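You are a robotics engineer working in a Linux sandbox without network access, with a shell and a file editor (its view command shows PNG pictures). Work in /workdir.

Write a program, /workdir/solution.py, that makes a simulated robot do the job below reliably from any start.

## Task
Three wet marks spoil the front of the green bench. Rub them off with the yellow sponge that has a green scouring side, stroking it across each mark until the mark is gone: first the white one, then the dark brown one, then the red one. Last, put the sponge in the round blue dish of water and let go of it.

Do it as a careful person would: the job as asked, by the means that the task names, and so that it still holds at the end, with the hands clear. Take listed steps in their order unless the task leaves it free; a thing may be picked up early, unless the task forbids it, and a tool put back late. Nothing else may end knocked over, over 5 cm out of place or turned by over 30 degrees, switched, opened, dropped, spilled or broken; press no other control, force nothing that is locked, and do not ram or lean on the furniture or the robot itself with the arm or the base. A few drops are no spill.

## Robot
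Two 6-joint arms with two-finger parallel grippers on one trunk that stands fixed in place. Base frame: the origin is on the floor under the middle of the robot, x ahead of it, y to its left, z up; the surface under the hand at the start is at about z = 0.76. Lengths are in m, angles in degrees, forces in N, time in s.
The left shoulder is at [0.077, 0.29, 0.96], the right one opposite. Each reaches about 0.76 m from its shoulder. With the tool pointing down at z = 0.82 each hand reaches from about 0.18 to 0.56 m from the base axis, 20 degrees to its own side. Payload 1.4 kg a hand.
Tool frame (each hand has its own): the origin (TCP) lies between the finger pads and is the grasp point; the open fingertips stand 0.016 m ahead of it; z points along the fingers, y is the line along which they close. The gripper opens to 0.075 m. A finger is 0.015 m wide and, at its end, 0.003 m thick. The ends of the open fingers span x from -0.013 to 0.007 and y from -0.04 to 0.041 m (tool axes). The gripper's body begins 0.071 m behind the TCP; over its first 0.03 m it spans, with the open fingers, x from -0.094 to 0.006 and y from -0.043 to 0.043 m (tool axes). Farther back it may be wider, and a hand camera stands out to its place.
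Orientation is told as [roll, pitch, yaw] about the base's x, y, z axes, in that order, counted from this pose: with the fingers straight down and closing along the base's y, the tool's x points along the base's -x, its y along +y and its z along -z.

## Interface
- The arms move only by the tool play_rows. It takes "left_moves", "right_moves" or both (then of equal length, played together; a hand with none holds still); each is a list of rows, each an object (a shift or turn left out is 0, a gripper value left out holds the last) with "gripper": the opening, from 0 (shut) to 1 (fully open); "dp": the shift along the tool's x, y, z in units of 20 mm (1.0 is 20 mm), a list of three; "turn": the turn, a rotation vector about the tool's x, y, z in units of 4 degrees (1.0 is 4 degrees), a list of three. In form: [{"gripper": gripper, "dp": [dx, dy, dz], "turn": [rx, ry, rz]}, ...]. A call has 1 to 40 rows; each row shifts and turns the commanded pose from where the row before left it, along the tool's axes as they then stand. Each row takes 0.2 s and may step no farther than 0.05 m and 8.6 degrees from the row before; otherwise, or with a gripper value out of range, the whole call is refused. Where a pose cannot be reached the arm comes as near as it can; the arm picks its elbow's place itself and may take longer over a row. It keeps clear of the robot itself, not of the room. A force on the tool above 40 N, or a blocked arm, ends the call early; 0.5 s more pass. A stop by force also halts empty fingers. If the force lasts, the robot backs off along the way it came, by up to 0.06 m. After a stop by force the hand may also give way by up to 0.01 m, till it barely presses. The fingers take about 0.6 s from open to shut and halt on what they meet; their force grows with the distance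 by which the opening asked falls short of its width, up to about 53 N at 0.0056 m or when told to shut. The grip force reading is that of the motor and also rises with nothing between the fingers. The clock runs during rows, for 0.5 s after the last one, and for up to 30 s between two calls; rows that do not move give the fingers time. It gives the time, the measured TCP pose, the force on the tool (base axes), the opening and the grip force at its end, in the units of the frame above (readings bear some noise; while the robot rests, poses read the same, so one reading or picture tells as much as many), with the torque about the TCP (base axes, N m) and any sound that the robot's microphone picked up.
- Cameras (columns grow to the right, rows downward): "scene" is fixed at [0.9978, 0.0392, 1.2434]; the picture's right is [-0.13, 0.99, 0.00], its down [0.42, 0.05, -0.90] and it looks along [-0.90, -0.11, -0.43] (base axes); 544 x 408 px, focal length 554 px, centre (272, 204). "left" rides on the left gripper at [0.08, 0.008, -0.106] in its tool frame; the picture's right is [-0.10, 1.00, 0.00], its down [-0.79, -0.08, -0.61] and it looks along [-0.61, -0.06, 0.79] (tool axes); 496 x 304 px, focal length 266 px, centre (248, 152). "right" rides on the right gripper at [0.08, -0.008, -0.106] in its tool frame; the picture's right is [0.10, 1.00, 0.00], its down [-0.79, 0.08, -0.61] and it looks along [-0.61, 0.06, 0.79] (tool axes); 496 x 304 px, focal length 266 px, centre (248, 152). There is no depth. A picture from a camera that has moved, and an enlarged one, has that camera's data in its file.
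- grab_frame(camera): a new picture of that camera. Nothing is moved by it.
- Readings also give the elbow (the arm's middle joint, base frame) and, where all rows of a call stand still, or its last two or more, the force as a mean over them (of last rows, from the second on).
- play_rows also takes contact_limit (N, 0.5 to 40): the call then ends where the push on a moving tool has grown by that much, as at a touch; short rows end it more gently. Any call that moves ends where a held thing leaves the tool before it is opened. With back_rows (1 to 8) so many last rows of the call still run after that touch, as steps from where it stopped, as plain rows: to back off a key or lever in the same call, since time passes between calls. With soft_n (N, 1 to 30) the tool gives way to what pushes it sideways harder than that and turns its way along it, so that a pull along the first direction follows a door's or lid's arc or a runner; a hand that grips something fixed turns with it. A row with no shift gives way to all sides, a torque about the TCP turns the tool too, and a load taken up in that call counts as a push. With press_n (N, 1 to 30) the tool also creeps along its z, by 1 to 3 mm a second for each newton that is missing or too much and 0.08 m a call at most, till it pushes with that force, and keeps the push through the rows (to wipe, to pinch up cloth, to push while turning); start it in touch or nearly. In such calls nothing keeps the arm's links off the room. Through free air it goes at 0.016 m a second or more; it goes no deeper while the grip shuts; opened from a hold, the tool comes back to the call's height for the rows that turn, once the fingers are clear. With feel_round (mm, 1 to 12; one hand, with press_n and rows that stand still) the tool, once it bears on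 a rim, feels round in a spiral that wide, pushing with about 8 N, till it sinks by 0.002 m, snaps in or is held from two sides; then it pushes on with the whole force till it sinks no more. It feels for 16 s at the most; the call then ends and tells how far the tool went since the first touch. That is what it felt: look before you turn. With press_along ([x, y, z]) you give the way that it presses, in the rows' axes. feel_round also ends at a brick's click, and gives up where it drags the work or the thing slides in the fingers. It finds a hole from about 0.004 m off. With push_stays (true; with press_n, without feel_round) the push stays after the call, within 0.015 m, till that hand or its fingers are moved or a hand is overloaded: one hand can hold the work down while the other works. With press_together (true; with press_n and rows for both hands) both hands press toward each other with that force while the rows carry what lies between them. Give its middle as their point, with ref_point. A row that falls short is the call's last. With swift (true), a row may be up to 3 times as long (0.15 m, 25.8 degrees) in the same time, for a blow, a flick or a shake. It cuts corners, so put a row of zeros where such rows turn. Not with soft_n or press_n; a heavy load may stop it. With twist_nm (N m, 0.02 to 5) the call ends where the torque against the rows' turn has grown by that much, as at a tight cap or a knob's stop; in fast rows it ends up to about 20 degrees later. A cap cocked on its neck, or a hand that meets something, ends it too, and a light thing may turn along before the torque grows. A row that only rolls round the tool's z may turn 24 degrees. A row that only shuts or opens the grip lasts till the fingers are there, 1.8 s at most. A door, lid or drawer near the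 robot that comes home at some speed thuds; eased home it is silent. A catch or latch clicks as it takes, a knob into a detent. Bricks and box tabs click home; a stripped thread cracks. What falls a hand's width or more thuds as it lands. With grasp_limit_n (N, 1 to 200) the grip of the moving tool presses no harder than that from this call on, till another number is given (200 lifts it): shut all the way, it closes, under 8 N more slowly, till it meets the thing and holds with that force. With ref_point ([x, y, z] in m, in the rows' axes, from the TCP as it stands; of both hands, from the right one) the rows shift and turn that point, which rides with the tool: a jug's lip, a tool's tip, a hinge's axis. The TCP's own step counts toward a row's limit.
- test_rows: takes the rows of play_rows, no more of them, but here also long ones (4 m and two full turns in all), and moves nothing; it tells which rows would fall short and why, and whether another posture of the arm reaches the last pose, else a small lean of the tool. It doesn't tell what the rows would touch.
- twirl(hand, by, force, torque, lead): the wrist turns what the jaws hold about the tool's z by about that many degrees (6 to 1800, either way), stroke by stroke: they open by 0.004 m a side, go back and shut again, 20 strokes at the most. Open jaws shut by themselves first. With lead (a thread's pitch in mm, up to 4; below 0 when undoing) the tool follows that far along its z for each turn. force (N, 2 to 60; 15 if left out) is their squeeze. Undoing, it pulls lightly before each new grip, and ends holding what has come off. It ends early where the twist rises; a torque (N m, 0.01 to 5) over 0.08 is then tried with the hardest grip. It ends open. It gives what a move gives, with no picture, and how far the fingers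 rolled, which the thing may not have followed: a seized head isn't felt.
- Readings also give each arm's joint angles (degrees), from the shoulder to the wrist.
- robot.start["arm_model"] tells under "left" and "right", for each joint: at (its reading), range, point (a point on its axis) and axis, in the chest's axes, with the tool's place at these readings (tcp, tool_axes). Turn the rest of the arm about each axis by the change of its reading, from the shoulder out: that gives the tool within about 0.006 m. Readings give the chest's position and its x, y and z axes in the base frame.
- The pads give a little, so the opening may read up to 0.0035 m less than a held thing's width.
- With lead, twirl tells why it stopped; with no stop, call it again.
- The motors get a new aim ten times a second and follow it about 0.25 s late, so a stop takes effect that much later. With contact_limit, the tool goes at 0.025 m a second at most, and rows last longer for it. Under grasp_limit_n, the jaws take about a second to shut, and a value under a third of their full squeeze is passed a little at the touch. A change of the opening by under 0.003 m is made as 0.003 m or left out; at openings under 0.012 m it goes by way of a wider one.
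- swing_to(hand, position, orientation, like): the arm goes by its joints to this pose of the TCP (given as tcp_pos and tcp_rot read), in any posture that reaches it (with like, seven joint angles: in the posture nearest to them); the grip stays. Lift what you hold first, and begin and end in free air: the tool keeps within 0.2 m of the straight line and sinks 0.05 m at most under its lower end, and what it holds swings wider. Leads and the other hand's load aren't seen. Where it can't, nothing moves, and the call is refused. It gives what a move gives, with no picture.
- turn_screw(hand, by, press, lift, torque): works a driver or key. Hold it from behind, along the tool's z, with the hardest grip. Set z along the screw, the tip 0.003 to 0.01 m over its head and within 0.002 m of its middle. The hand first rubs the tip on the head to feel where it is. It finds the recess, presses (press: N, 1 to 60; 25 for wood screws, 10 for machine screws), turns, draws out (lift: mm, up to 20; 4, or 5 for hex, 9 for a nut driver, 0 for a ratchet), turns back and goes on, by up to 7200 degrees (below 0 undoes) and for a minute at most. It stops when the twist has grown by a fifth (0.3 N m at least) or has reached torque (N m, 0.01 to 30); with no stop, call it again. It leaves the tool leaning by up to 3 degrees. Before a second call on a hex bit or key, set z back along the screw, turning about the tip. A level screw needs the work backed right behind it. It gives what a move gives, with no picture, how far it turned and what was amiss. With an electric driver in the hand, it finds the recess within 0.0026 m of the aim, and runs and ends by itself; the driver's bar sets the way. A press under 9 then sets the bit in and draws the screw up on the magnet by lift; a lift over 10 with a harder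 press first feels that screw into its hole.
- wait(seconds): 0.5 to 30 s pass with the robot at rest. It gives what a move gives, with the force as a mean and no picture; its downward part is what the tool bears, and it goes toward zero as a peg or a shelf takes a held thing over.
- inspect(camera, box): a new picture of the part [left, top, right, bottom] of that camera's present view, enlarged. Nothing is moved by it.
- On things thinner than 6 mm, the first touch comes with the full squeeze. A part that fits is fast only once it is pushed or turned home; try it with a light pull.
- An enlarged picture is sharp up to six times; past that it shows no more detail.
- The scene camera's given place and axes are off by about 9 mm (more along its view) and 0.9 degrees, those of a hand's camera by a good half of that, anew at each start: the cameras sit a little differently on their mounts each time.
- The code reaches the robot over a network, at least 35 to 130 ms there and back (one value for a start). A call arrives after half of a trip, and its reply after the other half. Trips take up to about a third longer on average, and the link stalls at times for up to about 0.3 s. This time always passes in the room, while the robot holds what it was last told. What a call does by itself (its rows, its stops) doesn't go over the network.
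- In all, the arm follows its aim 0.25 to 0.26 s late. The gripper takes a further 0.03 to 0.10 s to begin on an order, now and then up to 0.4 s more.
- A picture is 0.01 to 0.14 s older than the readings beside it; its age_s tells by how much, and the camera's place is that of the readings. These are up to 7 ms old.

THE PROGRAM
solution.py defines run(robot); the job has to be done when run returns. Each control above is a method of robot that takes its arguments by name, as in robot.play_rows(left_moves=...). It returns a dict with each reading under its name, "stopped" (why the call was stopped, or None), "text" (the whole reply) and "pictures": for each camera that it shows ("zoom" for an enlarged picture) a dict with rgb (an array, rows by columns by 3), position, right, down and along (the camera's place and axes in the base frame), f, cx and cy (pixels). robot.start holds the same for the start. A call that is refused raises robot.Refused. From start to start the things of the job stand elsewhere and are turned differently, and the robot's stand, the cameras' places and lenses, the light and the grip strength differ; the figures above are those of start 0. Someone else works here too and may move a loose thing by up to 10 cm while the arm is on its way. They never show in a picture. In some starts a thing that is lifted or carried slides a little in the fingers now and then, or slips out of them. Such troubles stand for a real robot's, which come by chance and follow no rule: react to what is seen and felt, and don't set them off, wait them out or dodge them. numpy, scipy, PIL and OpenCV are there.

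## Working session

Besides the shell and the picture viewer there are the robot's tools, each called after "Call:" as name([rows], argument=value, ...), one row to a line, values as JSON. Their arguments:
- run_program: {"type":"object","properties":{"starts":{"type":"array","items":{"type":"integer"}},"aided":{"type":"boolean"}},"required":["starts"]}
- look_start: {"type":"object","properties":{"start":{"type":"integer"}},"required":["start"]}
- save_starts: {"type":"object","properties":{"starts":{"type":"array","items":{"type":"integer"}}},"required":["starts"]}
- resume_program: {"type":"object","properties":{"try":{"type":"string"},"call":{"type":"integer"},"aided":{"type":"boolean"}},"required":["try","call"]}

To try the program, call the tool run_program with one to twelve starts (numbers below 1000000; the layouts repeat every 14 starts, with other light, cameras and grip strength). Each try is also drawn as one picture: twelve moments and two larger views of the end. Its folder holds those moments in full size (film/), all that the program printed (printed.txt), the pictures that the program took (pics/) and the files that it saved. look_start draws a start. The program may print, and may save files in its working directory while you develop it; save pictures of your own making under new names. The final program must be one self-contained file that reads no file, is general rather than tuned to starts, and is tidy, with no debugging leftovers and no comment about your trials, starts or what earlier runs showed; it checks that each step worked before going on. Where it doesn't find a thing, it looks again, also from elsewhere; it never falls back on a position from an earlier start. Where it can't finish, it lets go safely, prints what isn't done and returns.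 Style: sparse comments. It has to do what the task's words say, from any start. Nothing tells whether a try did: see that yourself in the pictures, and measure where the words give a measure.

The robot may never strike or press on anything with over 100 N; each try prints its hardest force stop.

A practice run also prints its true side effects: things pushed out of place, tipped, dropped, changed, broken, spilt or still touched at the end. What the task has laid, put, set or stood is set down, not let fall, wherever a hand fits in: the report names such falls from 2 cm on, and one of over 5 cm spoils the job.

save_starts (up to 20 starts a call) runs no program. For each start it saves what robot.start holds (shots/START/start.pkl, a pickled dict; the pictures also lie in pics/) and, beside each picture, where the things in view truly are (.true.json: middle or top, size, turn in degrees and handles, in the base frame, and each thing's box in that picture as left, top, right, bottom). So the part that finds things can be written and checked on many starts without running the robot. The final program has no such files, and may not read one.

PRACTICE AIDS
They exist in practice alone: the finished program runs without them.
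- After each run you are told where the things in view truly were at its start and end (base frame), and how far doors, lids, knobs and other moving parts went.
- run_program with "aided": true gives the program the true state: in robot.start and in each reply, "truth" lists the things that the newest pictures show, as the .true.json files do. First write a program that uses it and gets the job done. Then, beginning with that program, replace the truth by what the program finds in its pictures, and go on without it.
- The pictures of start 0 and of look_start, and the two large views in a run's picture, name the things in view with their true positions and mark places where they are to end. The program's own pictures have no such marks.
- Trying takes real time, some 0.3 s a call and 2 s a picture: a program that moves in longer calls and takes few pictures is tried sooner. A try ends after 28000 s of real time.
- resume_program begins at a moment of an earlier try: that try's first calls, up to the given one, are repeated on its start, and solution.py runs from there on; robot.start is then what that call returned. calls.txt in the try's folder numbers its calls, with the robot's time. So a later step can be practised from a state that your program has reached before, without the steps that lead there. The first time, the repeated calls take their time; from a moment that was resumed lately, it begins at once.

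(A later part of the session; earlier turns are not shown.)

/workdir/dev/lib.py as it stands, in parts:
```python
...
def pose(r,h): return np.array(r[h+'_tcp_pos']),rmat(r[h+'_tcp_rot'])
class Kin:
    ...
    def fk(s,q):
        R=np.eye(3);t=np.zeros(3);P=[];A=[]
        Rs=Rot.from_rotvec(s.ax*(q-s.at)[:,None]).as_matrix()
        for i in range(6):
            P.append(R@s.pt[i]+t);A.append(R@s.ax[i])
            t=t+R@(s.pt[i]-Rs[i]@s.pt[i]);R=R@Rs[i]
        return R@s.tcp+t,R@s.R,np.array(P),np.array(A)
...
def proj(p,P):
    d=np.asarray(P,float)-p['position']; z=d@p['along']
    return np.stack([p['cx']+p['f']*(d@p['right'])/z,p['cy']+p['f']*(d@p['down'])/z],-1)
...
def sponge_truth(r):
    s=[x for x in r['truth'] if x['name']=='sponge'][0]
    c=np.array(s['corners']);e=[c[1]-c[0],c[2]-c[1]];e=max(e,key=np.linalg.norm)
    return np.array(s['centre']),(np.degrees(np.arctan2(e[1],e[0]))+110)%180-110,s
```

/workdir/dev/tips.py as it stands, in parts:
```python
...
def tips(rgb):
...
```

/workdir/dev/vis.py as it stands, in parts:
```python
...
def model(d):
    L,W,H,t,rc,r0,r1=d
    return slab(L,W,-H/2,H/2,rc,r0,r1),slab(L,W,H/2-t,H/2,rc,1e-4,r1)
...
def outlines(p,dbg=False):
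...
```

```bash
cd /workdir; cut -c1-260 runs/007_start1/log.txt; grep -h "rel\|mount" runs/007_start{5,7,12}/log.txt; python3 - <<'E'
import pickle,numpy as np,cv2,glob
rows=[]
for s in (1,5,7,12):
    log=pickle.load(open(f'runs/007_start{s}/log.pkl','rb'))
    ims=[r['pictures'][c]['rgb'][:200,100:400] for t,c,r,_ in log if t in('near','at','grip','held')][3:]
    rows.append(np.hstack(ims))
    if s==1:
        for t,c,r,a in log:
            if t=='carry': print(a['left_tcp_pos'],a['left_tcp_rot'],a['left_joint angles'],[k for k in a if 'left' in k][9:],a['text'][:0])
cv2.imwrite('dev/t.png',np.vstack(rows)[...,::-1])
E
```

```text
mount [-0.0002 -0.0005 -0.0028]
rel [-0.0903  0.0143  0.075 ] [  8.9114 -35.2332  -9.0911] rms 0.4663064256287731
servo 26.0 [0.4134 0.1942 0.832 ] err [-0.0023 -0.0001  0.001 ] [ 0.4  0.  -0.2] F [-1.4, 0.0, 1.9] w 0.075 0.1 None {}
rel [-0.0409 -0.002   0.0407] [ -0.6616 -40.5929  -0.3309] rms 0.5557615761796695
servo 27.3 [0.4208 0.2015 0.8232] err [-0.004   0.0008 -0.0001] [ 0.1 -0.1  0. ] F [-2.9, -0.4, 1.6] w 0.075 0.1 None {}
rel [-0.0321  0.0017  0.0327] [ -0.5544 -40.0303   0.8658] rms 0.7535670011094188
servo 28.4 [0.4254 0.2    0.825 ] err [-0.002  -0.0001  0.0014] [-0.1 -0.4  0.2] F [-2.7, 1.1, 0.3] w 0.075 0.0 None {}
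rel [-0.028  -0.0014  0.0343] [ -0.2728 -40.0346   0.1956] rms 0.6028177393876956
servo 30.2 [0.4482 0.2133 0.7948] err [-0.0039  0.0002  0.0004] [ 0.  -0.   0.2] F [-3.8, 1.0, 1.4] w 0.075 0.1 None {}
rel [-0.0078  0.0039  0.0162] [  0.2321 -52.8826   4.5295] rms 2.8872747857299474
grip 32.2 [0.4513 0.2127 0.7974] err [-0.0008 -0.0004  0.003 ] [ 0.2 -0.4  0.1] F [0.2, -0.4, 1.0] w 0.0297 12.7 stopped in row 1 (left hand): the held thing left the tool; the commanded pose is now the measured one {}
grip 33.5 [0.4513 0.2126 0.7974] err [ 0.     -0.0001  0.    ] [-0.  -0.   0.1] F [-0.1, -1.7, 1.3] w 0.0297 12.4 None {}
lift 35.4 [0.4477 0.2141 0.8502] err [-0.0036  0.0014 -0.0072] [0.3 0.8 0. ] F [-0.3, -0.1, -3.3] w 0.0295 11.7 None {}
mount [ 0.0013  0.003  -0.0039]
rel [-0.0974 -0.0015  0.0957] [  6.0268 -41.627   -6.7493] rms 0.45097618669061085
rel [-0.0403  0.003   0.0417] [ -0.8758 -40.4118   0.0232] rms 0.6182370590899005
rel [-0.0277  0.0055  0.0363] [  0.7003 -39.8853   0.0594] rms 0.5802959615703367
rel [-0.0291  0.0064  0.0285] [ -9.6617 -38.6284   7.1768] rms 0.7963027371964565
rel [-0.019   0.0033  0.0218] [35.4836  7.8746 15.2393] rms 7.915885462295789
mount [-0.0018 -0.0018  0.0015]
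rel [-0.0846 -0.0004  0.0914] [  0.3885 -42.6354   2.5141] rms 0.5339812238973782
rel [-0.0414 -0.0049  0.0439] [ -0.7042 -40.2819   0.5847] rms 0.5521434521514184
rel [-0.0296 -0.0012  0.0333] [  0.3334 -39.6645  -0.2259] rms 0.5474423652683572
rel [-0.0299  0.0017  0.0298] [  0.7122 -39.7099  -0.714 ] rms 0.5689500142683342
rel [-0.0015 -0.0009  0.0099] [  0.6517 -41.3305   2.351 ] rms 1.9759148801683404
mount [-0.0056  0.0001  0.0079]
rel [-0.1001 -0.004   0.0966] [ -2.9715 -43.4041   0.9202] rms 0.5651801557012794
rel [-0.0431  0.0047  0.0441] [  0.0397 -40.6766  -0.013 ] rms 0.6304823090677628
rel [-0.0285 -0.0008  0.034 ] [  0.2513 -40.5311   0.3611] rms 1.3048033275477866
rel [-0.0277 -0.0021  0.0337] [ -0.3841 -39.9022  -0.0525] rms 0.9493392858207276
rel [-0.005   0.0067  0.0154] [  1.0068 -51.6193   5.4089] rms 3.2359102265892052
[0.5491, 0.1995, 0.8823] [-0.3, -40.7, -11.0] [11.6, 28.1, 0.0, 98.9, 12.3, 90.1, 0.5] [] 
[0.6182, 0.044, 0.8794] [-0.1, -39.9, -24.4] [24.6, 57.1, 0.0, 49.3, 33.7, 90.0, 0.2] [] 
[0.5505, -0.0788, 0.8884] [-0.1, -41.0, -37.3] [37.7, 57.7, 0.0, 46.5, 34.8, 90.1, 0.3] [] 
[0.4507, 0.0482, 0.8773] [-0.1, -39.5, -32.7] [32.8, 22.4, 0.0, 108.1, 9.9, 90.1, 0.1] [] 
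[0.4492, 0.0517, 0.8825] [-0.8, -39.6, 17.6] [40.0, 29.2, 0.0, 94.0, 32.1, 122.0, 50.2] [] 
[0.4488, 0.0503, 0.8825] [0.7, -40.1, -82.9] [25.1, 29.2, 0.0, 94.4, 31.6, 57.5, -50.2] [] 
[0.4004, 0.2016, 0.8768] [-0.5, -39.3, -86.0] [4.6, 17.7, 0.0, 110.6, 45.4, 51.1, -79.4] [] 
[0.398, 0.2002, 0.8807] [-0.3, -39.3, 53.7] [27.9, 16.4, 0.0, 111.5, 44.9, 128.7, 79.0] [] 
[0.3983, 0.0459, 0.8803] [0.3, -40.0, -0.5] [43.8, 18.3, 0.0, 111.7, 18.8, 116.4, 36.0] ["left joints allow a turn about the tool's z of"] 
[0.1784, 0.2371, 0.8827] [-3.8, -25.3, 38.3] [40.2, -39.3, 0.0, 152.2, 57.7, 113.9, 75.6] ["left joints allow a turn about the tool's z of"] 
[0.3298, 0.114, 0.8893] [0.1, -15.6, 9.9] [35.0, 11.9, 0.0, 111.5, 45.5, 101.1, 43.8] [] 
[0.4064, 0.1723, 0.8972] [-1.9, -34.1, 35.3] [27.7, 12.1, 0.0, 112.2, 36.8, 119.0, 57.6] [] 
[0.4093, 0.1732, 0.8931] [2.6, -43.7, -7.0] [25.1, 1.1, 0.0, 132.4, 4.9, 105.0, 13.4] [] 
```

View /workdir/dev/t.png

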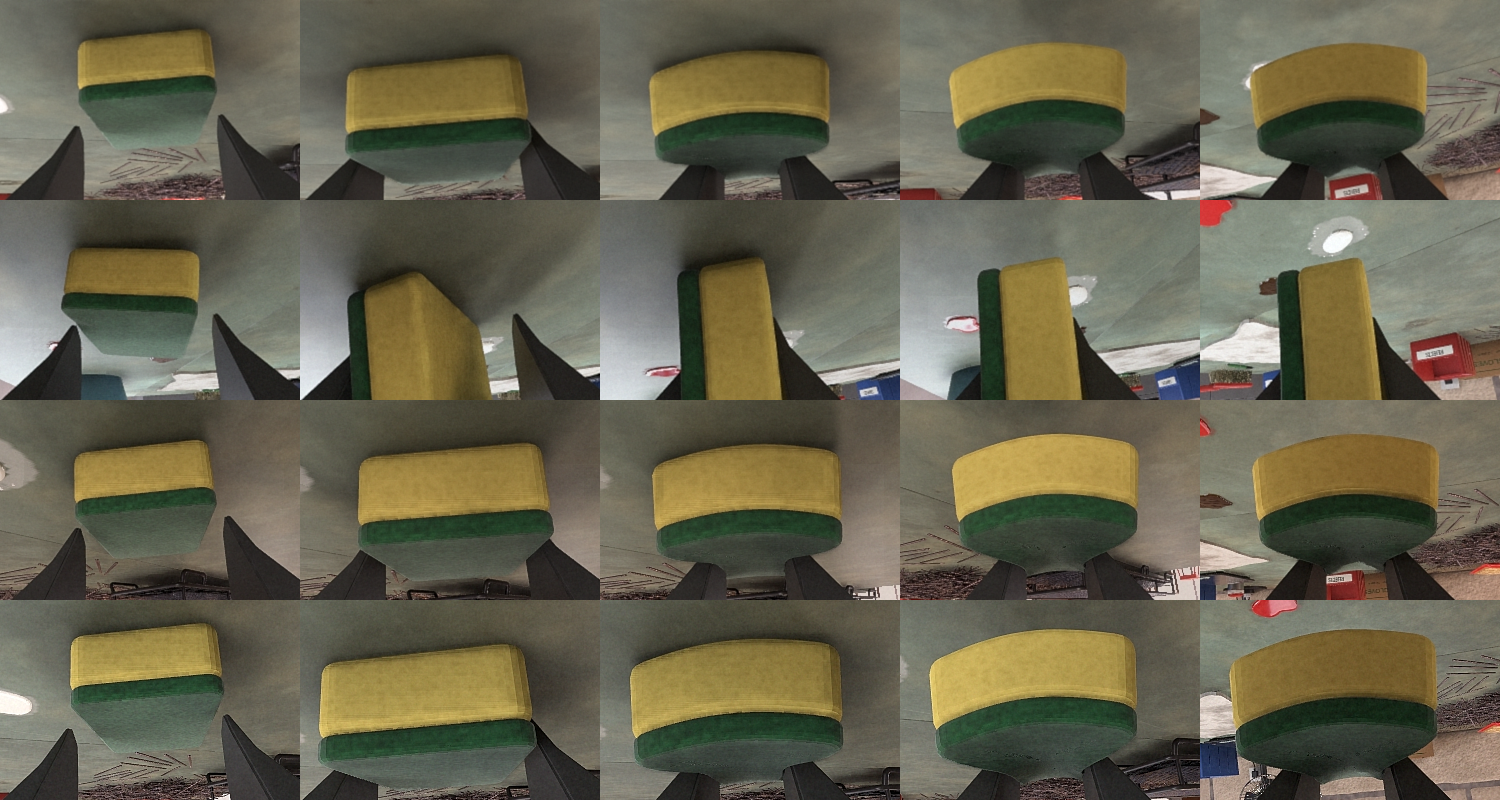

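```bash
cd /workdir; cat > dev/cal2.py <<'E'
import sys; sys.path.insert(0,'dev')
from lib import *; from vis import *
from tips import tips
np.set_printoptions(precision=1,suppress=True,linewidth=200)
mod=model(DIM)
def Q(r): return np.radians(r['left_joint angles'])[[0,1,3,4,5,6]]
for s in (1,5,7,12):
    log=pickle.load(open(f'runs/007_start{s}/log.pkl','rb')); k=Kin(log[0][2],'left')
    if s==1: print([a['text'] for t,c,r,a in log if t=='carry'][8][:500])
    print('fk vs read',np.abs([k.fk(Q(a))[0]-pose(a,'left')[0] for t,c,r,a in log]).max(0)*1000)
    ct,yaw,_=sponge_truth(log[0][2]); yaw=np.radians(yaw)
    D=[(r['pictures']['left'],a) for t,c,r,a in log if t in('look','near')][:-3]
    O=[outlines(p) for p,a in D]
    T=np.median([t for t in (tips(p['rgb']) for p,a in D) if t is not None],0)
    def corr(a,off):
        q=Q(a);x0,R0_=k.fk(q)[:2];x1,R1=k.fk(q+off)[:2];x,X=pose(a,'left')
        return x+x1-x0,R1@R0_.T@X
    def cam(p,a,v):
        x,X=pose(a,'left');x1,X1=corr(a,v[:6]);M=X1@Rot.from_rotvec(v[9:12]).as_matrix()@X.T
        return dict(p,position=x1+X1@(X.T@(p['position']-x)+v[6:9]),right=M@p['right'],down=M@p['down'],along=M@p['along'])
    def res(v,free,sel):
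        out=[v[:6]/np.radians(2.5),v[6:9]/.004,v[9:12]/.006,[v[15]/.02]]
        c=ct+(np.r_[v[12:14],0] if free else 0); R=Rot.from_euler('z',yaw+v[14]).as_matrix()*(1+v[15])
        for i in sel:
            p,a=D[i];o=O[i]
            q=cam(p,a,v); out+=[.3*gap(q,mod[0]@R.T+c,o[0]),.3*gap(q,mod[1]@R.T+c,o[1])]
        x,X=corr(a,v[:6]); out.append((proj(q,x+np.array([[.005,-.04,.016],[.005,.04,.016]])@X.T)-T).ravel()/1.5)
        return np.concatenate(out)
    v=least_squares(res,np.zeros(16),args=(0,range(len(D))),loss='soft_l1',x_scale=.01).x
    print(s,'off',np.degrees(v[:6]),'mount',v[6:9]*1000,np.degrees(v[9:12]),'yaw',np.degrees(v[14]).round(1),'scale',v[15].round(3))
    for (p,a),o in zip(D,O):
        f=fit(cam(p,a,v),o,ct,yaw+v[14],[m*(1+v[15]) for m in mod]); print('    look',(f.x[:3]-ct)*1000,np.degrees(f.x[3:]-[yaw+v[14],0,0]),end='')
        print()
    for off in (0*v[:6],v[:6]):
        rel=[]
        for t,c,r,a in log:
            if t=='carry':
                x,X=corr(a,off); rel.append(X.T@(sponge_truth(r)[0]-x)*1000)
        print('  carry mean',np.mean(rel,0),'std',np.std(rel,0),'max',np.abs(rel-np.mean(rel,0)).max(0))
E
python3 dev/cal2.py
```

```text
time_s: 60.2
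left_tcp_pos: [0.3983, 0.0459, 0.8803]
left_tcp_rot: [0.3, -40.0, -0.5]
left_force: [-2.5, 4.0, 0.8]
left_moment: [0.01, -0.01, 0.02]
left_grip_width: 0.0295
left_finger_force: 11.6
left_joint angles: [43.8, 18.3, 0.0, 111.7, 18.8, 116.4, 36.0]
left_elbow: [0.1341, 0.229, 1.2111]
left hand out of reach, approached as far as the arm can: row 10 (row 10: the arm would meet the other arm; short by 0.007 m and 3.0 degrees)
right_tcp_pos: [0.2594, -0.0882, 1.0052]
right_tcp_rot: [0.1, -0
fk vs read [0.6 0.8 0.7]
1 off [-0.7  0.4  0.8  1.2 -1.7 -2.3] mount [-10.7   1.9   8.1] [-0.   1.4 -0.1] yaw 2.3 scale -0.069
    look [ 2.4  1.7 -4.6] [ -2.   10.1 -11. ]
    look [ 0.9 -2.1 -4.8] [-1.   1.3 -0.6]
    look [-1.4 -2.  -5.3] [ 0.1 -1.6  1. ]
    look [-3.6  0.8  0. ] [ 2.5 -2.4  1.3]
    look [0.9 2.5 8.5] [-0.3 -1.2 -0.2]
    look [-3.5 -1.2  8.7] [-1.4 -0.8 -2.8]
    look [-0.8 -1.6 -1.4] [ 0.7 -0.7 -1.2]
    look [-1.9  2.  -7.3] [ 2.5 -0.1  1.7]
    look [-8.1 -2.5 -0.6] [ 2.2 -1.5 -3.2]
    look [-0.  -0.1 -1. ] [-0.4 -0.9 -2.4]
    look [-6.6 -3.9  6.2] [-0.2 -1.1 -4.2]
    look [-6.2 -0.   5.1] [ 0.1 -1.3 -4.1]
  carry mean [11.9 11.9 15.9] std [9.3 5.4 3.8] max [19.8  9.3  6.8]
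  carry mean [ 1.1  6.7 12.7] std [7.3 5.7 3.7] max [16.2 10.5  5.6]
fk vs read [0.5 0.8 0.7]
5 off [-0.2 -0.5  0.4 -0.9 -0.8 -2.5] mount [-1.4 -2.3  4.6] [-1.1 -0.4  0. ] yaw 1.0 scale -0.082
    look [-0.2  0.4  2.8] [0.4 0.4 1.6]
    look [-0.   2.9  3.6] [-1.   3.7  0.9]
    look [0.5 4.2 2. ] [0.8 1.  0.3]
    look [-2.1  1.7  0.6] [ 2.4 -1.   2.3]
    look [ 1.6 -1.7 -3.2] [ 0.3 -0.5  0.5]
    look [ 1.2  0.  -1.6] [ 0.7 -1.5  1.9]
    look [-0.1  4.1  0.5] [-2.2 -4.1 -3.9]
    look [ 2.9  0.4 -1. ] [ 1.3 -0.2  0.9]
    look [ 1.1  0.4 -1. ] [ 0.9 -2.1  1.8]
    look [0.4 4.6 3.4] [0.8 1.2 0.5]
    look [0.4 0.4 0. ] [0.6 0.9 0.1]
  carry mean [ -6.5  -1.2 -12.7] std [2.1 1.5 1.7] max [4.1 2.8 2.9]
  carry mean [ -4.1  -2.1 -11.5] std [1.6 1.6 1.9] max [3.4 3.4 3.5]
fk vs read [0.5 0.5 0.6]Traceback (most recent call last):
  File "/workdir/dev/cal2.py", line 29, in <module>
    v=least_squares(res,np.zeros(16),args=(0,range(len(D))),loss='soft_l1',x_scale=.01).x
      ~~~~~~~~~~~~~^^^^^^^^^^^^^^^^^^^^^^^^^^^^^^^^^^^^^^^^^^^^^^^^^^^^^^^^^^^^^^^^^^^^
    return func(*args, **kwargs)
    vector_fun = VectorFunction(
        fun_wrapped,
    ...<6 lines>...
        workers=workers
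    )
    self._update_fun()
    ~~~~~~~~~~~~~~~~^^
    self.f = self.fun_wrapped(xp_copy(self.x))
             ~~~~~~~~~~~~~~~~^^^^^^^^^^^^^^^^^
    return np.atleast_1d(self.fun(x))
                         ~~~~~~~~^^^
    return self.f(x, *self.args, **self.kwargs)
           ~~~~~~^^^^^^^^^^^^^^^^^^^^^^^^^^^^^^
  File "/workdir/dev/cal2.py", line 26, in res
    q=cam(p,a,v); out+=[.3*gap(q,mod[0]@R.T+c,o[0]),.3*gap(q,mod[1]@R.T+c,o[1])]
                                              ~^^^
TypeError: 'NoneType' object is not subscriptable
```

```bash
cd /workdir; cat > dev/cal3.py <<'E'
import sys,json; sys.path.insert(0,'dev')
from lib import *; from vis import *
np.set_printoptions(precision=1,suppress=True,linewidth=200)
mod=model(DIM); S=[]
def sc(p,ct,yaw):
    o=outlines(p)
    if o is None: return
    R=Rot.from_euler('z',yaw,degrees=True).as_matrix()
    d0=np.mean(np.nonzero(o[2])[::-1],axis=1)-proj(p,ct)
    def res(v):
        q=dict(p,cx=p['cx']+v[0],cy=p['cy']+v[1]); R2=R@Rot.from_euler('z',v[3]).as_matrix()*v[2]
        return np.r_[gap(q,mod[0]@R2.T+ct,o[0]),gap(q,mod[1]@R2.T+ct,o[1])]
    s=least_squares(res,np.r_[d0,1,0],loss='soft_l1'); return s.x[2],np.sqrt(np.mean(s.fun**2)),np.degrees(s.x[3]),np.sqrt(o[2].sum())
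for s in range(20):
    st=pickle.load(open(f'shots/{s}/start.pkl','rb')); st['truth']=json.load(open(f'shots/{s}/pics/000_scene.true.json'))['things']
    ct,yaw,_=sponge_truth(st); r=sc(st['pictures']['scene'],ct,yaw)
    if r: print(s,'%.3f %.2f %.1f %.0f'%r,end=' | '); S.append(r[0])
print(np.median(S))
def Q(r): return np.radians(r['left_joint angles'])[[0,1,3,4,5,6]]
for s in (1,7,12):
    log=pickle.load(open(f'runs/007_start{s}/log.pkl','rb'))
    for t,c,r,a in log:
        if t in('carry','grip','held'):
            x,X=pose(a,'left'); cc,_,sp=sponge_truth(r); C=np.array(sp['corners'])
            e=C[1]-C[0]+C[2]-C[3]; f=C[2]-C[1]+C[3]-C[0]
            if np.linalg.norm(e)<np.linalg.norm(f): e,f=f,e
            e=X.T@e; f=X.T@f; e*=-np.sign(e[0])/np.linalg.norm(e); f*=np.sign(f[1])/np.linalg.norm(f)
            print(s,t,np.degrees(Q(a)).round(),X.T@(cc-x)*1000,'pitch %.0f yaw %.0f roll %.0f'%(np.degrees(np.arctan2(e[2],-e[0])),np.degrees(np.arcsin(e[1])),np.degrees(f@[.64,0,.77])))
E
python3 dev/cal3.py
```

```text
0 0.966 0.74 0.2 66 | 1 0.934 1.16 0.9 63 | 2 0.915 1.16 -0.6 25 | 3 0.962 0.52 -0.7 47 | 4 0.947 0.70 -2.1 29 | 5 0.933 0.59 0.0 51 | 6 0.925 0.45 -0.7 41 | 7 0.951 0.76 -1.1 50 | 8 0.919 0.47 -5.9 32 | 9 0.955 0.77 -1.6 56 | 10 0.933 0.87 -0.6 36 | 11 0.938 0.71 0.2 51 | 12 0.930 0.94 -0.1 59 | 13 0.947 0.70 -0.4 55 | 14 0.952 1.14 1.2 49 | 15 0.955 0.67 0.8 51 | 16 0.909 0.98 -1.1 24 | 17 0.927 1.03 -1.1 41 | 18 0.962 0.68 0.6 41 | 19 0.960 0.43 -0.8 45 | 0.9425266168472617
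1 grip [ 19.  23. 132. -13. 115.  38.] [12.1  9.5 15.4] pitch 44 yaw -4 roll -6
1 held [ 19.  14. 128.   1. 115.  38.] [13.3  9.8 18.1] pitch 43 yaw -3 roll -6
1 carry [12. 28. 99. 12. 90.  0.] [16.1  5.5 16.9] pitch 35 yaw -3 roll 10
1 carry [25. 57. 49. 34. 90.  0.] [31.7 15.6 19.6] pitch 37 yaw -2 roll 10
1 carry [38. 58. 46. 35. 90.  0.] [23.6 20.5 15.8] pitch 35 yaw -2 roll 10
1 carry [ 33.  22. 108.  10.  90.   0.] [19.1 14.  17.1] pitch 36 yaw -2 roll 9
1 carry [ 40.  29.  94.  32. 122.  50.] [ 4.4 17.2 21.4] pitch 33 yaw -2 roll 4
1 carry [ 25.  29.  94.  32.  58. -50.] [18.   6.1  9.1] pitch 41 yaw -4 roll 3
1 carry [  5.  18. 111.  45.  51. -79.] [ 6.1  2.6 10.2] pitch 38 yaw -3 roll 3
1 carry [ 28.  16. 112.  45. 129.  79.] [ 2.2  8.7 15.8] pitch 40 yaw -3 roll 14
1 carry [ 44.  18. 112.  19. 116.  36.] [ 9.3 20.  21.4] pitch 34 yaw -3 roll 6
1 carry [ 40. -39. 152.  58. 114.  76.] [-1.1 11.4 14.9] pitch 24 yaw -2 roll -6
1 carry [ 35.  12. 112.  46. 101.  44.] [ 2.4 14.1 11.1] pitch 26 yaw -3 roll -6
1 carry [ 28.  12. 112.  37. 119.  58.] [ 6.1  9.8 15.1] pitch 33 yaw -2 roll 5
1 carry [ 25.   1. 132.   5. 105.  13.] [16.3  9.1 18.2] pitch 36 yaw -3 roll 8
1 held [ 25.   1. 132.   5. 105.  13.] [16.3  9.1 18.2] pitch 36 yaw -3 roll 8
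7 grip [ 24.  46.  88.  38. 128.  78.] [ 1.3  0.3 11.5] pitch 39 yaw 2 roll -2
7 held [ 24.  41.  84.  47. 128.  78.] [ 3.9  1.1 14.3] pitch 37 yaw 2 roll -1
7 carry [12. 29. 99. 13. 90.  1.] [13.5 -0.2 14.4] pitch 32 yaw 1 roll -11
7 carry [25. 58. 48. 34. 90.  0.] [15.7  5.7 14.2] pitch 42 yaw 3 roll 1
7 carry [38. 58. 45. 35. 90.  0.] [18.1  7.6 13.5] pitch 42 yaw 3 roll 0
7 carry [ 33.  22. 109.   9.  90.   0.] [15.5  6.  13. ] pitch 42 yaw 3 roll 1
7 carry [ 40.  29.  95.  32. 123.  50.] [ 4.6  7.2 17.4] pitch 39 yaw 2 roll -2
7 carry [ 25.  30.  94.  32.  57. -50.] [16.9 -1.2  8.4] pitch 32 yaw 1 roll -7
7 carry [  5.  18. 111.  45.  51. -79.] [11.8 -4.1  9.2] pitch 31 yaw 1 roll -6
7 carry [ 28.  16. 112.  44. 129.  79.] [ 1.2  0.7 14.4] pitch 38 yaw 3 roll -1
7 carry [ 44.  19. 111.  17. 114.  33.] [ 8.6 11.  16.4] pitch 40 yaw 2 roll -1
7 carry [ 30. -43. 153.  56. 111.  63.] [ 1.1  3.  14.7] pitch 22 yaw 4 roll -0
7 carry [ 33.  12. 112.  45. 100.  40.] [ 3.4  7.7 11.3] pitch 23 yaw 3 roll -1
7 carry [ 26.  12. 113.  35. 117.  53.] [ 5.7  2.4 13.4] pitch 22 yaw 2 roll -1
7 carry [ 23.   1. 132.   5. 102.  11.] [13.  4. 15.] pitch 41 yaw 3 roll 1
7 held [ 23.   1. 132.   5. 102.  11.] [13.  4. 15.] pitch 41 yaw 3 roll 1
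12 grip [ 12.  45.  95.  13. 114.  36.] [ 3.9 -1.9 -8.6] pitch 35 yaw 0 roll 2
12 held [ 12.  40.  92.  24. 114.  36.] [ 5.2 -2.2 -5.4] pitch 34 yaw 0 roll 2
12 carry [12. 30. 98. 13. 90.  0.] [ 2.5 -4.7 -6.7] pitch 50 yaw -0 roll 0
12 carry [25. 57. 48. 34. 90.  0.] [ 1.4 -5.3 -5. ] pitch 50 yaw 0 roll -0
12 carry [38. 58. 46. 36. 90.  0.] [ 0.6 -9.3 -2. ] pitch 51 yaw 0 roll -0
12 carry [ 33.  22. 109.  10.  90.  -0.] [-0.2 -9.8 -4. ] pitch 51 yaw -0 roll -1
12 carry [ 40.  29.  95.  31. 123.  50.] [ 8.1 -7.9 -6.3] pitch 43 yaw 1 roll -8
12 carry [ 25.  29.  94.  32.  57. -50.] [-2.8 -3.3  2.2] pitch 45 yaw -1 roll 7
12 carry [  5.  18. 111.  45.  51. -79.] [ 2.5 -0.7  1.3] pitch 46 yaw -1 roll 8
12 carry [ 28.  16. 112.  44. 129.  78.] [ 8.9 -2.4 -4.4] pitch 45 yaw 2 roll -7
12 carry [ 43.  18. 112.  19. 116.  36.] [ 5.3 -8.6 -6. ] pitch 43 yaw 1 roll -9
12 carry [ 40. -40. 153.  59. 114.  76.] [13.1 -7.7 -3. ] pitch 19 yaw 1 roll 5
12 carry [ 35.  12. 111.  46. 101.  44.] [10.4 -9.4 -1.2] pitch 17 yaw -0 roll 2
12 carry [ 28.  12. 112.  37. 119.  58.] [ 8.5 -5.4 -6.9] pitch 35 yaw -0 roll -19
12 carry [ 25.   1. 133.   5. 106.  14.] [ 1.2 -6.8 -8.5] pitch 51 yaw -0 roll 1
12 held [ 25.   1. 133.   5. 106.  14.] [ 1.2 -6.8 -8.5] pitch 51 yaw -0 roll 1
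```

```bash
cd /workdir; mkdir -p src; cat > src/a_head.py <<'E'
"""Rub three wet marks off the bench with the sponge, then leave the sponge in the dish.

One hand holds the sponge, leaning outward for reach. The other hand's camera watches
from a fixed place, so sponge and target are compared in the same view.
"""
import cv2
import numpy as np
from scipy.optimize import least_squares
from scipy.spatial.transform import Rotation

BENCH_Z = 0.76
AREA = (0.18, 0.80, -0.52, 0.52)
ORDER = ("white", "brown", "red")
SPONGE = (0.0945, 0.0622, 0.031)
SCOURER = 0.0064
DISH_RIM, DISH_FOOT, DISH_HEIGHT = 0.087, 0.070, 0.054
UP = np.array([0.0, 0.0, 1.0])
TOOL_DOWN = np.diag([-1.0, 1.0, -1.0])


class Trouble(Exception):
    """A step went wrong and may be tried again."""


# ---------------------------------------------------------------- geometry

def turn(roll=0.0, pitch=0.0, yaw=0.0):
    return Rotation.from_euler("xyz", [roll, pitch, yaw], degrees=True).as_matrix()


def angles(matrix):
    return Rotation.from_matrix(matrix).as_euler("xyz", degrees=True)


def lean(heading, tilt):
    return turn(0, -tilt, heading) @ TOOL_DOWN


def bearing(v):
    return np.degrees(np.arctan2(v[1], v[0]))


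def wrap(angle, period=360):
    return (angle + period / 2) % period - period / 2


def apart(a, b):
    return np.linalg.norm(np.asarray(a)[..., :2] - np.asarray(b)[..., :2], axis=-1)


def at_height(p, z):
    return np.array([p[0], p[1], z])


def project(pic, points):
    d = np.asarray(points, float) - pic["position"]
    depth = np.maximum(d @ pic["along"], 1e-3)
    return np.stack([pic["cx"] + pic["f"] * (d @ pic["right"]) / depth,
                     pic["cy"] + pic["f"] * (d @ pic["down"]) / depth], -1)


def ray(pic, uv):
    return pic["along"] + ((uv[0] - pic["cx"]) * pic["right"]
                           + (uv[1] - pic["cy"]) * pic["down"]) / pic["f"]


def on_level(origin, direction, z):
    return origin + direction * (z - origin[2]) / min(direction[2], -1e-3)


def in_area(p):
    return AREA[0] < p[0] < AREA[1] and AREA[2] < p[1] < AREA[3]


def rounded_slab(low, high, low_edge, high_edge, corner=0.0078):
    points = []
    for z, edge, inward in ((low, low_edge, 1), (high, high_edge, -1)):
        for b in np.radians([0, 45, 90]):
            radius = corner - edge * (1 - np.sin(b))
            for k, (sx, sy) in enumerate(((1, 1), (-1, 1), (-1, -1), (1, -1))):
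                for a in np.radians([0, 30, 60, 90]) + k * np.pi / 2:
                    points.append([sx * (SPONGE[0] / 2 - corner) + radius * np.cos(a),
                                   sy * (SPONGE[1] / 2 - corner) + radius * np.sin(a),
                                   z + inward * edge * (1 - np.cos(b))])
    return np.array(points)


def circle(radius, z=0.0, n=48):
    a = np.linspace(0, 2 * np.pi, n, endpoint=False)
    return np.c_[radius * np.cos(a), radius * np.sin(a), np.full(n, z)]


SEAM = SPONGE[2] / 2 - SCOURER
WHOLE = rounded_slab(-SPONGE[2] / 2, SPONGE[2] / 2, 0.0035, 0.001)
GREEN_PART = rounded_slab(SEAM, SPONGE[2] / 2, 0.0001, 0.001)
YELLOW_PART = rounded_slab(-SPONGE[2] / 2, SEAM, 0.0035, 0.0001)
DISH = np.r_[circle(DISH_RIM), circle(DISH_FOOT, -DISH_HEIGHT)]


E
cat > src/b_vision.py <<'E'
# ---------------------------------------------------------------- vision

def morph(mask, operation, size):
    kernel = np.ones((size, size), np.uint8)
    return cv2.morphologyEx(mask.astype(np.uint8), operation, kernel) > 0


def grow(mask, size):
    return morph(mask, cv2.MORPH_DILATE, size)


def tidy(mask, size):
    return morph(morph(mask, cv2.MORPH_CLOSE, 3), cv2.MORPH_OPEN, size)


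def blobs(mask, least):
    n, labels, stats, _ = cv2.connectedComponentsWithStats(mask.astype(np.uint8))
    order = 1 + np.argsort(-stats[1:, cv2.CC_STAT_AREA])
    return [labels == k for k in order[:40] if stats[k, cv2.CC_STAT_AREA] >= least]


def middle(mask):
    rows, columns = np.nonzero(mask)
    return np.array([columns.mean(), rows.mean()]) + 0.5


class Colours:
    """Log colour ratios of a picture, which hardly change with the light."""

    def __init__(self, pic):
        self.log = np.log(cv2.GaussianBlur(pic["rgb"].astype(np.float32), (0, 0), 0.8) + 6)
        r, g, b = np.moveaxis(self.log, 2, 0)
        top = self.log.max(2)
        self.greenness = g - (r + b) / 2
        self.greenish = (g - r > 0.03) & (g - b > 0.03)
        self.yellow = (np.minimum(r, g) - b > 0.5) & (g - r < 0.1) & (r - g < 0.4)
        self.green = (self.greenness > 0.23) & (g - r >= 0.1) & (g - b > 0.1)
        self.blue = (b - r > 0.2) & (b - g > 0.035) & (g - r > 0.1)
        grey = (top < np.log(100)) & (top - self.log.min(2) < 0.2) & (self.greenness < 0.015)
        self.metal = morph(grey, cv2.MORPH_OPEN, 5)


def contour(mask, keep):
    """Up to about 120 points on the border of a mask, where keep is set."""
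    found = cv2.findContours(mask.astype(np.uint8), cv2.RETR_EXTERNAL, cv2.CHAIN_APPROX_NONE)[0]
    if not found:
        return np.zeros((0, 2)), 0.0
    border = np.concatenate(found)[:, 0]
    inner = np.zeros_like(keep)
    inner[2:-2, 2:-2] = keep[2:-2, 2:-2]
    free = inner[border[:, 1], border[:, 0]]
    return border[free][::max(1, len(border) // 120)] + 0.5, free.mean()


def outside(pic, solid, points):
    """Pixel distance of border points from the outline of a convex solid."""
    uv = project(pic, solid)
    hull = uv[cv2.convexHull(uv.astype(np.float32), returnPoints=False)[:, 0]]
    edge = np.roll(hull, -1, 0) - hull
    normal = edge[:, ::-1] * [1, -1] / (np.linalg.norm(edge, axis=1)[:, None] + 1e-9)
    return (points @ normal.T - (hull * normal).sum(1)).max(1) + 0.45


def sponge_mask(pic, colours):
    """Pixels of the sponge: yellow beside deep green, plus the paler sheen of its top."""
    c, best, seed = colours, 15, None
    for blob in blobs(tidy(c.yellow | c.green, 3), 120):
        score = min(2 * (blob & c.yellow).sum(), 4 * (blob & c.green).sum())
        place = on_level(pic["position"], ray(pic, middle(blob)), BENCH_Z + 0.02)
        if score > best and in_area(place):
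            best, seed = score, blob
    if seed is None:
        return None
    distance = cv2.distanceTransform((~seed).astype(np.uint8), cv2.DIST_L2, 3) / np.sqrt(seed.sum())
    around = c.greenness[(distance > 0.05) & (distance < 1) & ~c.metal]
    base = np.percentile(around, 45) if around.size else 0.05
    top = (c.greenness > base + 0.05) & c.greenish & (distance < 1.5) & ~c.yellow
    core = c.greenness[morph(top, cv2.MORPH_ERODE, 5)]
    if core.size:
        top &= c.greenness > base + 0.5 * (np.percentile(core, 30) - base)
    parts = [b for b in blobs(tidy(c.yellow | top, 5), 20) if (b & seed).any()]
    return np.any(parts, 0) if parts else None


class Sponge:
    """Pose of the sponge in one picture; axes has its length as x and the bench normal as z."""
    LIES = {"flat": (0, 2), "flipped": (180, 2), "edge": (90, 1)}

    def __init__(self, pic, colours, mask, lie, guess, known_axes=None):
        c = colours
        self.pic, self.lie = pic, lie
        roll, standing = self.LIES[lie]
        self.level = BENCH_Z + SPONGE[standing] / 2
        clear = ~grow(c.metal & ~mask, 9)
        by_yellow = grow(c.yellow & mask, 3)
        outline, self.seen = contour(mask, clear if known_axes is None else clear & by_yellow)
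        seam, _ = contour(morph(mask & ~c.yellow, cv2.MORPH_OPEN, 3), clear & by_yellow)
        prior = np.eye(3) if known_axes is None else known_axes
        slack = [0.04, 0.04, 1e3] if known_axes is None else [0.003] * 3

        def misfit(v):
            body = Rotation.from_rotvec(v[3:]).as_matrix() @ start @ turn(roll)
            green_side = (pic["position"] - v[:3]) @ body[:, 2] > SEAM
            near = GREEN_PART if green_side else YELLOW_PART
            return np.r_[outside(pic, WHOLE @ body.T + v[:3], outline),
                         outside(pic, near @ body.T + v[:3], seam),
                         v[3:] / slack, (v[2] - self.level) / 0.02]

        start = prior @ turn(yaw=guess[1])
        fit = least_squares(misfit, np.r_[guess[0], 0, 0, 0], loss="soft_l1",
                            x_scale=[0.01] * 3 + [0.1] * 3, max_nfev=40)
        self.centre = fit.x[:3]
        self.axes = Rotation.from_rotvec(fit.x[3:]).as_matrix() @ start
        self.yaw = bearing(self.axes[:, 0])
        self.place = on_level(pic["position"], self.centre - pic["position"], self.level)
        drawn = np.zeros(mask.shape, np.uint8)
        hull = project(pic, WHOLE @ (self.axes @ turn(roll)).T + self.centre).clip(-5000, 5000)
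        cv2.fillConvexPoly(drawn, cv2.convexHull(hull.astype(np.int32)), 1)
        shown = (drawn > 0) & ~c.metal
        self.match = (shown & mask).sum() / max(1, (shown | mask).sum())
        self.cost = fit.cost / max(len(outline), 1) + 5 * (1 - self.match)
        self.sound = (len(outline) > 20 and abs(self.centre[2] - self.level) < 0.07
                      and self.axes[2, 2] > np.cos(np.radians(18)))


def find_sponge(pic):
    colours = Colours(pic)
    mask = sponge_mask(pic, colours)
    if mask is None:
        return None
    place = on_level(pic["position"], ray(pic, middle(mask)), BENCH_Z + 0.02)
    fits = []
    for lie in Sponge.LIES:
        yaws = range(0, 360 if lie == "edge" else 180, 45)
        fits += [Sponge(pic, colours, mask, lie, (place, yaw)) for yaw in yaws]
        best = min((f for f in fits if f.sound), key=lambda f: f.cost, default=None)
        if best and best.match > 0.9 and best.cost < 0.8:
            break
    return best if best and best.match > 0.65 and best.seen > 0.45 else None


def find_dish(pic):
    """Middle of the dish's rim."""
    c, level = Colours(pic), BENCH_Z + DISH_HEIGHT
    clear = ~grow(c.metal | c.yellow | c.green, 9)
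    for blob in blobs(tidy(c.blue, 3), 400)[:3]:
        guess = on_level(pic["position"], ray(pic, middle(blob)), level - 0.02)
        outline, seen = contour(blob, clear)
        if not in_area(guess) or seen < 0.45:
            continue

        def misfit(v):
            rim = DISH @ Rotation.from_rotvec([v[3], v[4], 0]).as_matrix().T + v[:3]
            return np.r_[outside(pic, rim, outline), v[3:] / 0.03, (v[2] - level) / 0.02]

        fit = least_squares(misfit, np.r_[guess[:2], level, 0, 0], loss="soft_l1", x_scale=0.01)
        if np.median(np.abs(fit.fun)) < 1.5 and abs(fit.x[2] - level) < 0.06:
            return on_level(pic["position"], fit.x[:3] - pic["position"], level)
    return None


class Patch:
    """A picture redrawn as the bench from above, in log colours."""

    def __init__(self, pic, area, cell):
        self.cell = cell
        x, y = np.meshgrid(np.arange(area[0], area[1], cell), np.arange(area[2], area[3], cell),
                           indexing="ij")
        self.points = np.stack([x, y, np.full_like(x, BENCH_Z)], -1)
        self.uv = (project(pic, self.points) - 0.5).clip(-10, 5000).astype(np.float32)
        c = Colours(pic)
        self.log = self.redraw(c.log)
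        things = grow(c.metal, 5) | tidy(c.blue, 5)
        sponge = sponge_mask(pic, c)
        if sponge is not None:
            things |= grow(sponge, 5)
        self.free = self.redraw((~things).astype(np.float32)) > 0.99
        self.bench = self.free & (self.redraw(c.greenness) > 0)

    def redraw(self, image):
        return cv2.remap(image, self.uv[..., 0], self.uv[..., 1], cv2.INTER_LINEAR)

    def contrast(self, reach=0.1):
        """Log colour against the median of the bench around."""
        if self.bench.sum() < 50:
            return np.zeros_like(self.log)
        weight = cv2.blur(self.bench.astype(np.float32), (int(reach / self.cell),) * 2)[..., None]
        mean = cv2.blur(self.log * self.bench[..., None], (int(reach / self.cell),) * 2)
        mean = (mean + 1e-3 * np.median(self.log[self.bench], 0)) / (weight + 1e-3)
        filled = np.where(self.bench[..., None], self.log, mean)
        coded = ((filled - 3) * 98).clip(0, 255).astype(np.uint8)
        ground = cv2.medianBlur(coded, min(255, int(reach / self.cell) | 1))
        return self.log - ((ground + 0.5) / 98 + 3).astype(np.float32)


def find_marks(pic):
    """List of (colour, place, whole) for the wet marks that a picture shows."""
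    patch = Patch(pic, AREA, 0.002)
    d = patch.contrast()
    redder = d[..., 0] - d[..., 1]
    odd = patch.free & ((d.min(2) > 0.22) | (redder > 0.3) | ((redder > 0.13) & (d[..., 1] < -0.1)))
    marks = []
    for blob in blobs(tidy(odd, 5), 60):
        points = patch.points[blob]
        place = points.mean(0)
        ring = grow(blob, 15) & ~grow(blob, 7) & patch.free
        if apart(points, place).max() > 0.055 or ring.sum() < 50 or patch.bench[ring].mean() < 0.7:
            continue
        r, g, b = np.median(d[blob], 0)
        if np.percentile(redder[blob], 70) > 0.35 and r > 0.1:
            colour = "red"
        elif min(r, g, b) > 0.2 and np.percentile(d[..., 1][grow(blob, 5)], 4) > -0.25:
            colour = "white"
        elif r - g > 0.1 and g < 0.1:
            colour = "brown"
        else:
            continue
        marks.append((colour, place, patch.free[grow(blob, 5)].mean() > 0.97))
    return marks


def find_fingertips(pic):
    c, tips = Colours(pic), []
    for left, right in ((125, 225), (275, 375)):
        value = c.log[85:175, left:right].max(2)
        dark, light = np.percentile(value[60:], 15), np.median(value[:30])
        finger = (value < dark + 0.6 * (light - dark)) & (c.greenness[85:175, left:right] < 0.05)
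        found = blobs(morph(finger, cv2.MORPH_OPEN, 3), 200)
        if not found:
            return None
        top = np.nonzero(found[0].any(1))[0][0]
        end = found[0][top:top + 6]
        if not 5 < top < 65 or end.sum() > 70:
            return None
        tips.append([left + middle(end)[0], 85 + top])
    return np.array(tips)


E
cat > dev/tv.py <<'E'
import sys,glob,pickle,json,time; sys.path.insert(0,'dev')
exec(open('src/a_head.py').read()+open('src/b_vision.py').read())
from lib import sponge_truth
np.set_printoptions(precision=0,suppress=True,linewidth=200)
for s in range(20):
    st=pickle.load(open(f'shots/{s}/start.pkl','rb')); st['truth']=json.load(open(f'shots/{s}/pics/000_scene.true.json'))['things']
    ct,yaw,_=sponge_truth(st); dish=np.array([x for x in st['truth'] if 'dish' in x['name']][0]['centre'])
    V=[(k[0].upper(),p) for k,p in st['pictures'].items()]
    for f in glob.glob(f'runs/006_start{s}/log.pkl'):
        V+=[(c[0],r['pictures'][c]) for t,c,r,a in pickle.load(open(f,'rb')) if t=='survey']
    out=[]
    for k,p in V:
        sp=find_sponge(p); d=find_dish(p); m=find_marks(p)
        out.append(k+':'+('s%s%.0f/%.0f '%(sp.lie[:0 if sp.lie=='flat' else 4],apart(sp.place,ct)*1000,wrap(sp.yaw-yaw,180)) if sp else '')+('d%.0f '%(apart(d,dish)*1000) if d is not None else '')+' '.join('%s%s%.0f,%.0f'%(c[0],'' if w else '?',q[0]*100,q[1]*100) for c,q,w in sorted(m,key=lambda x:x[0])))
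    print(s,' | '.join(out))
E
time python3 dev/tv.py
```

```text
0 S:s27/-2 d21 b?52,-5 r38,2 w48,7 | R:s35/1 d15 b54,-5 b?25,4 r41,2 w?63,-46 w?50,9 | L:s5/-3 r39,-0 w50,4 | l:s2/-1 d27 b?53,-6 r39,1 w?50,5 w?30,-18 | l:s7/-2 d24 b53,-7 r40,1 w?50,5 w?31,-18 | r:s41/1 d15 b55,-5 r41,2 w52,8 | r:s43/1 d22 b54,-4 r40,3 w51,9
1 S:s23/1 d24 r38,4 w48,9 | R:s48/2 d22 b57,-0 b?27,-26 r?43,7 w65,-14 w?68,-45 w67,-21 | L:s23/3 d51 b?60,-2 r43,4 w54,9 | l:s38/3 d77 b61,-4 r45,3 w56,9 w?79,-21 | l:s41/4 d106 b62,-7 r45,1 w56,7 | r:s42/2 d27 b?28,0 r44,5 w55,11 w?71,-46 w66,-15 | r:s79/2 d43 b59,1 r45,8 w56,14 w67,-13
2 S:sflip31/-1 d21 b59,2 r45,-2 w?20,2 w49,8 w72,-2 | R:s11/1 b?56,5 b80,-16 b80,-9 r42,1 w?44,12 w70,2 w?65,-20 | L:s3/-4 d35 b56,4 r?41,0 w46,10 w70,-2 | l:s6/-2 d5 b56,4 r42,1 w46,11 w71,-1 | l:d18 b57,4 r42,1 w46,11 w72,-1 | r:s13/7 d27 b56,5 r42,0 w45,11 w47,-21 | r:s8/4 d41 b56,5 r42,1 w45,11 w71,1
3 S:s33/-1 d36 b56,3 r43,9 w53,14 | R:s56/-2 d17 b?25,-17 b?25,-23 b?56,4 r42,13 w?52,19 | L:s10/1 b?53,2 r40,9 w?49,15
4 S:s24/-3 d13 b65,-8 r52,-1 w62,4 w71,-20 | R:s25/-0 b62,-8 b?52,-26 w38,-32 w69,-20 w71,-28 | L:b66,-3 r53,2 w77,-18 w?62,7 | l:s18/6 d41 b65,-5 r51,1 w42,-32 w61,7 | l:s13/6 d44 b64,-6 r51,0 w76,-21 w41,-34 w60,6 | r:s30/-2 b61,-8 r49,-2 w38,-32 w?74,-48 w?58,4 w69,-21 w72,-31 | r:s20/-4 d2 b62,-8 r50,-1 w59,4 w70,-20
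5 S:s15/-2 d16 w?53,10 w63,-16 | R:s26/-1 d22 b56,-4 b?28,-24 r?44,4 w63,-17 | L:b59,2 r46,7 w?55,11 w67,-11 | l:s23/1 d31 b57,1 r44,7 w54,12 w65,-11 | l:s24/2 d21 b57,0 b?32,-38 r44,6 w53,12 w65,-12 | r:s28/-1 d21 b?57,-5 r45,3 w?54,8 w?66,-46 | r:s21/1 d18 b57,-4 r44,4 w54,8 w63,-17
6 S:s14/-0 d21 b59,-1 r47,5 w56,10 | R:s13/-0 d8 b56,-2 r?44,4 w63,-15 w?66,-44 w?54,7 | L:s26/2 b54,1 r42,7 w52,12
7 S:s11/-2 d19 r?44,4 w54,9 | R:s9/-0 d11 b57,-2 r?45,4 | L:s5/-4 b?57,-3 r?43,5 w?55,8 | l:s35/-1 d44 b60,-7 r46,2 w?57,6 | l:s39/-2 d40 b61,-7 r47,2 w58,6 w?31,-27 | r:s21/-1 d8 r45,6 w55,12 w?66,-44 | r:s21/1 d12 r44,6 w55,12
8 S:s62/-6 d47 b58,-10 r46,-3 w55,1 | R:s26/3 d12 b62,-5 r?48,1 w71,-18 w39,-31 | L:b?66,-11 r52,-1 | l:s28/-1 d107 b66,-12 r51,-4 w62,1 | l:s31/-1 d103 b66,-12 r51,-4 w62,1 w75,-29 w38,-38 | r:s27/2 d12 b?62,-7 r49,-0 w?58,6 w71,-19 w39,-31 | r:s8/2 d31 b65,-6 r51,0 w60,6 w74,-18
9 S:s17/-2 d29 w?57,15 | R:s42/-1 d7 b?60,2 r?46,13 | L:b?58,2 r45,10 | l:s33/-4 d60 b60,-2 r46,7 w57,11 | l:s36/-3 d64 b61,-2 b?29,-8 r46,7 w57,11 | r:s58/-2 d10 r48,12 w59,18 | r:s69/-2 d18 b?61,8 r48,14 w?59,19
10 S:s3/-1 d7 b63,-7 r50,-0 w60,5 | R:s54/1 b67,-2 r?52,3 | L:s10/1 b62,-6 r?50,-0 w?59,5 | l:s32/3 d48 b59,-4 r?48,2 w?78,-16 w57,7 | l:s33/3 d52 b59,-4 r47,2 w56,7 w?68,-41 | r:s33/4 d36 b66,-3 r?51,2 w?60,10 | r:s51/3 d53 b69,-2 r53,3 w64,10 w79,-17
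11 S:s9/1 d27 w54,11 | R:s25/1 d21 b58,-4 r?45,3 w?71,-47 w?55,6 | L:s24/4 b61,-3 r47,5 w58,10
12 S:s7/-1 d8 b63,3 r50,9 w60,15 | R:s45/-2 w36,-21 | L:s32/0 d23 r?47,11 w56,16 | l:s41/1 d33 b58,6 r46,12 w55,17 | l:s47/-0 d66 b57,7 r46,13 w55,18 | r:s67/2 d30 r46,8 w54,12 | r:s69/3 d30 b58,1 r46,7 w55,11
13 S:s25/0 d49 w?49,7 w58,-20 | R:s13/-0 d7 b?53,-2 r?40,4 w60,-17 w79,-24 w?63,-45 | L:s8/6 b?53,-2 w?50,9
14 S:s10/-0 d10 b54,-7 r41,-1 w50,4 | R:s16/-1 d8 b53,-6 r?40,0 w?61,-49 | L:s34/-1 b?49,-3 w?47,7
15 S:s12/1 d15 r39,5 w49,10 | R:s45/3 d17 b56,1 b?27,7 b?26,16 r42,7 w?51,15 w?68,-45 | L:s47/-77 b56,6 r43,12 w53,16 w63,-6
16 S:s30/2 d27 b54,3 r40,-1 w43,10 | R:s14/1 d32 r?42,-0 w?44,12 | L:s4/-4 d26 b56,3 r42,-1 w46,9
17 S:s17/-3 d9 b52,4 r39,11 w49,16 | R:s50/-3 d18 b?25,-20 r41,13 w?52,19 | L:s20/1 b56,2 r42,9 w?52,14
18 S:s12/1 d21 b64,-6 r51,1 w61,6 | R:s10/-1 d4 b63,-6 r?50,-1 | L:b?66,-2 r53,3 w75,-15
19 S:s8/0 d23 b57,-3 r44,4 w54,9 w63,-17 | R:s15/-6 d11 b58,-2 r?46,5 w?56,8 | L:b59,1 r47,7 w?69,-12 w?55,11
real	0m22.836s
user	0m22.531s
sys	0m1.043s
```

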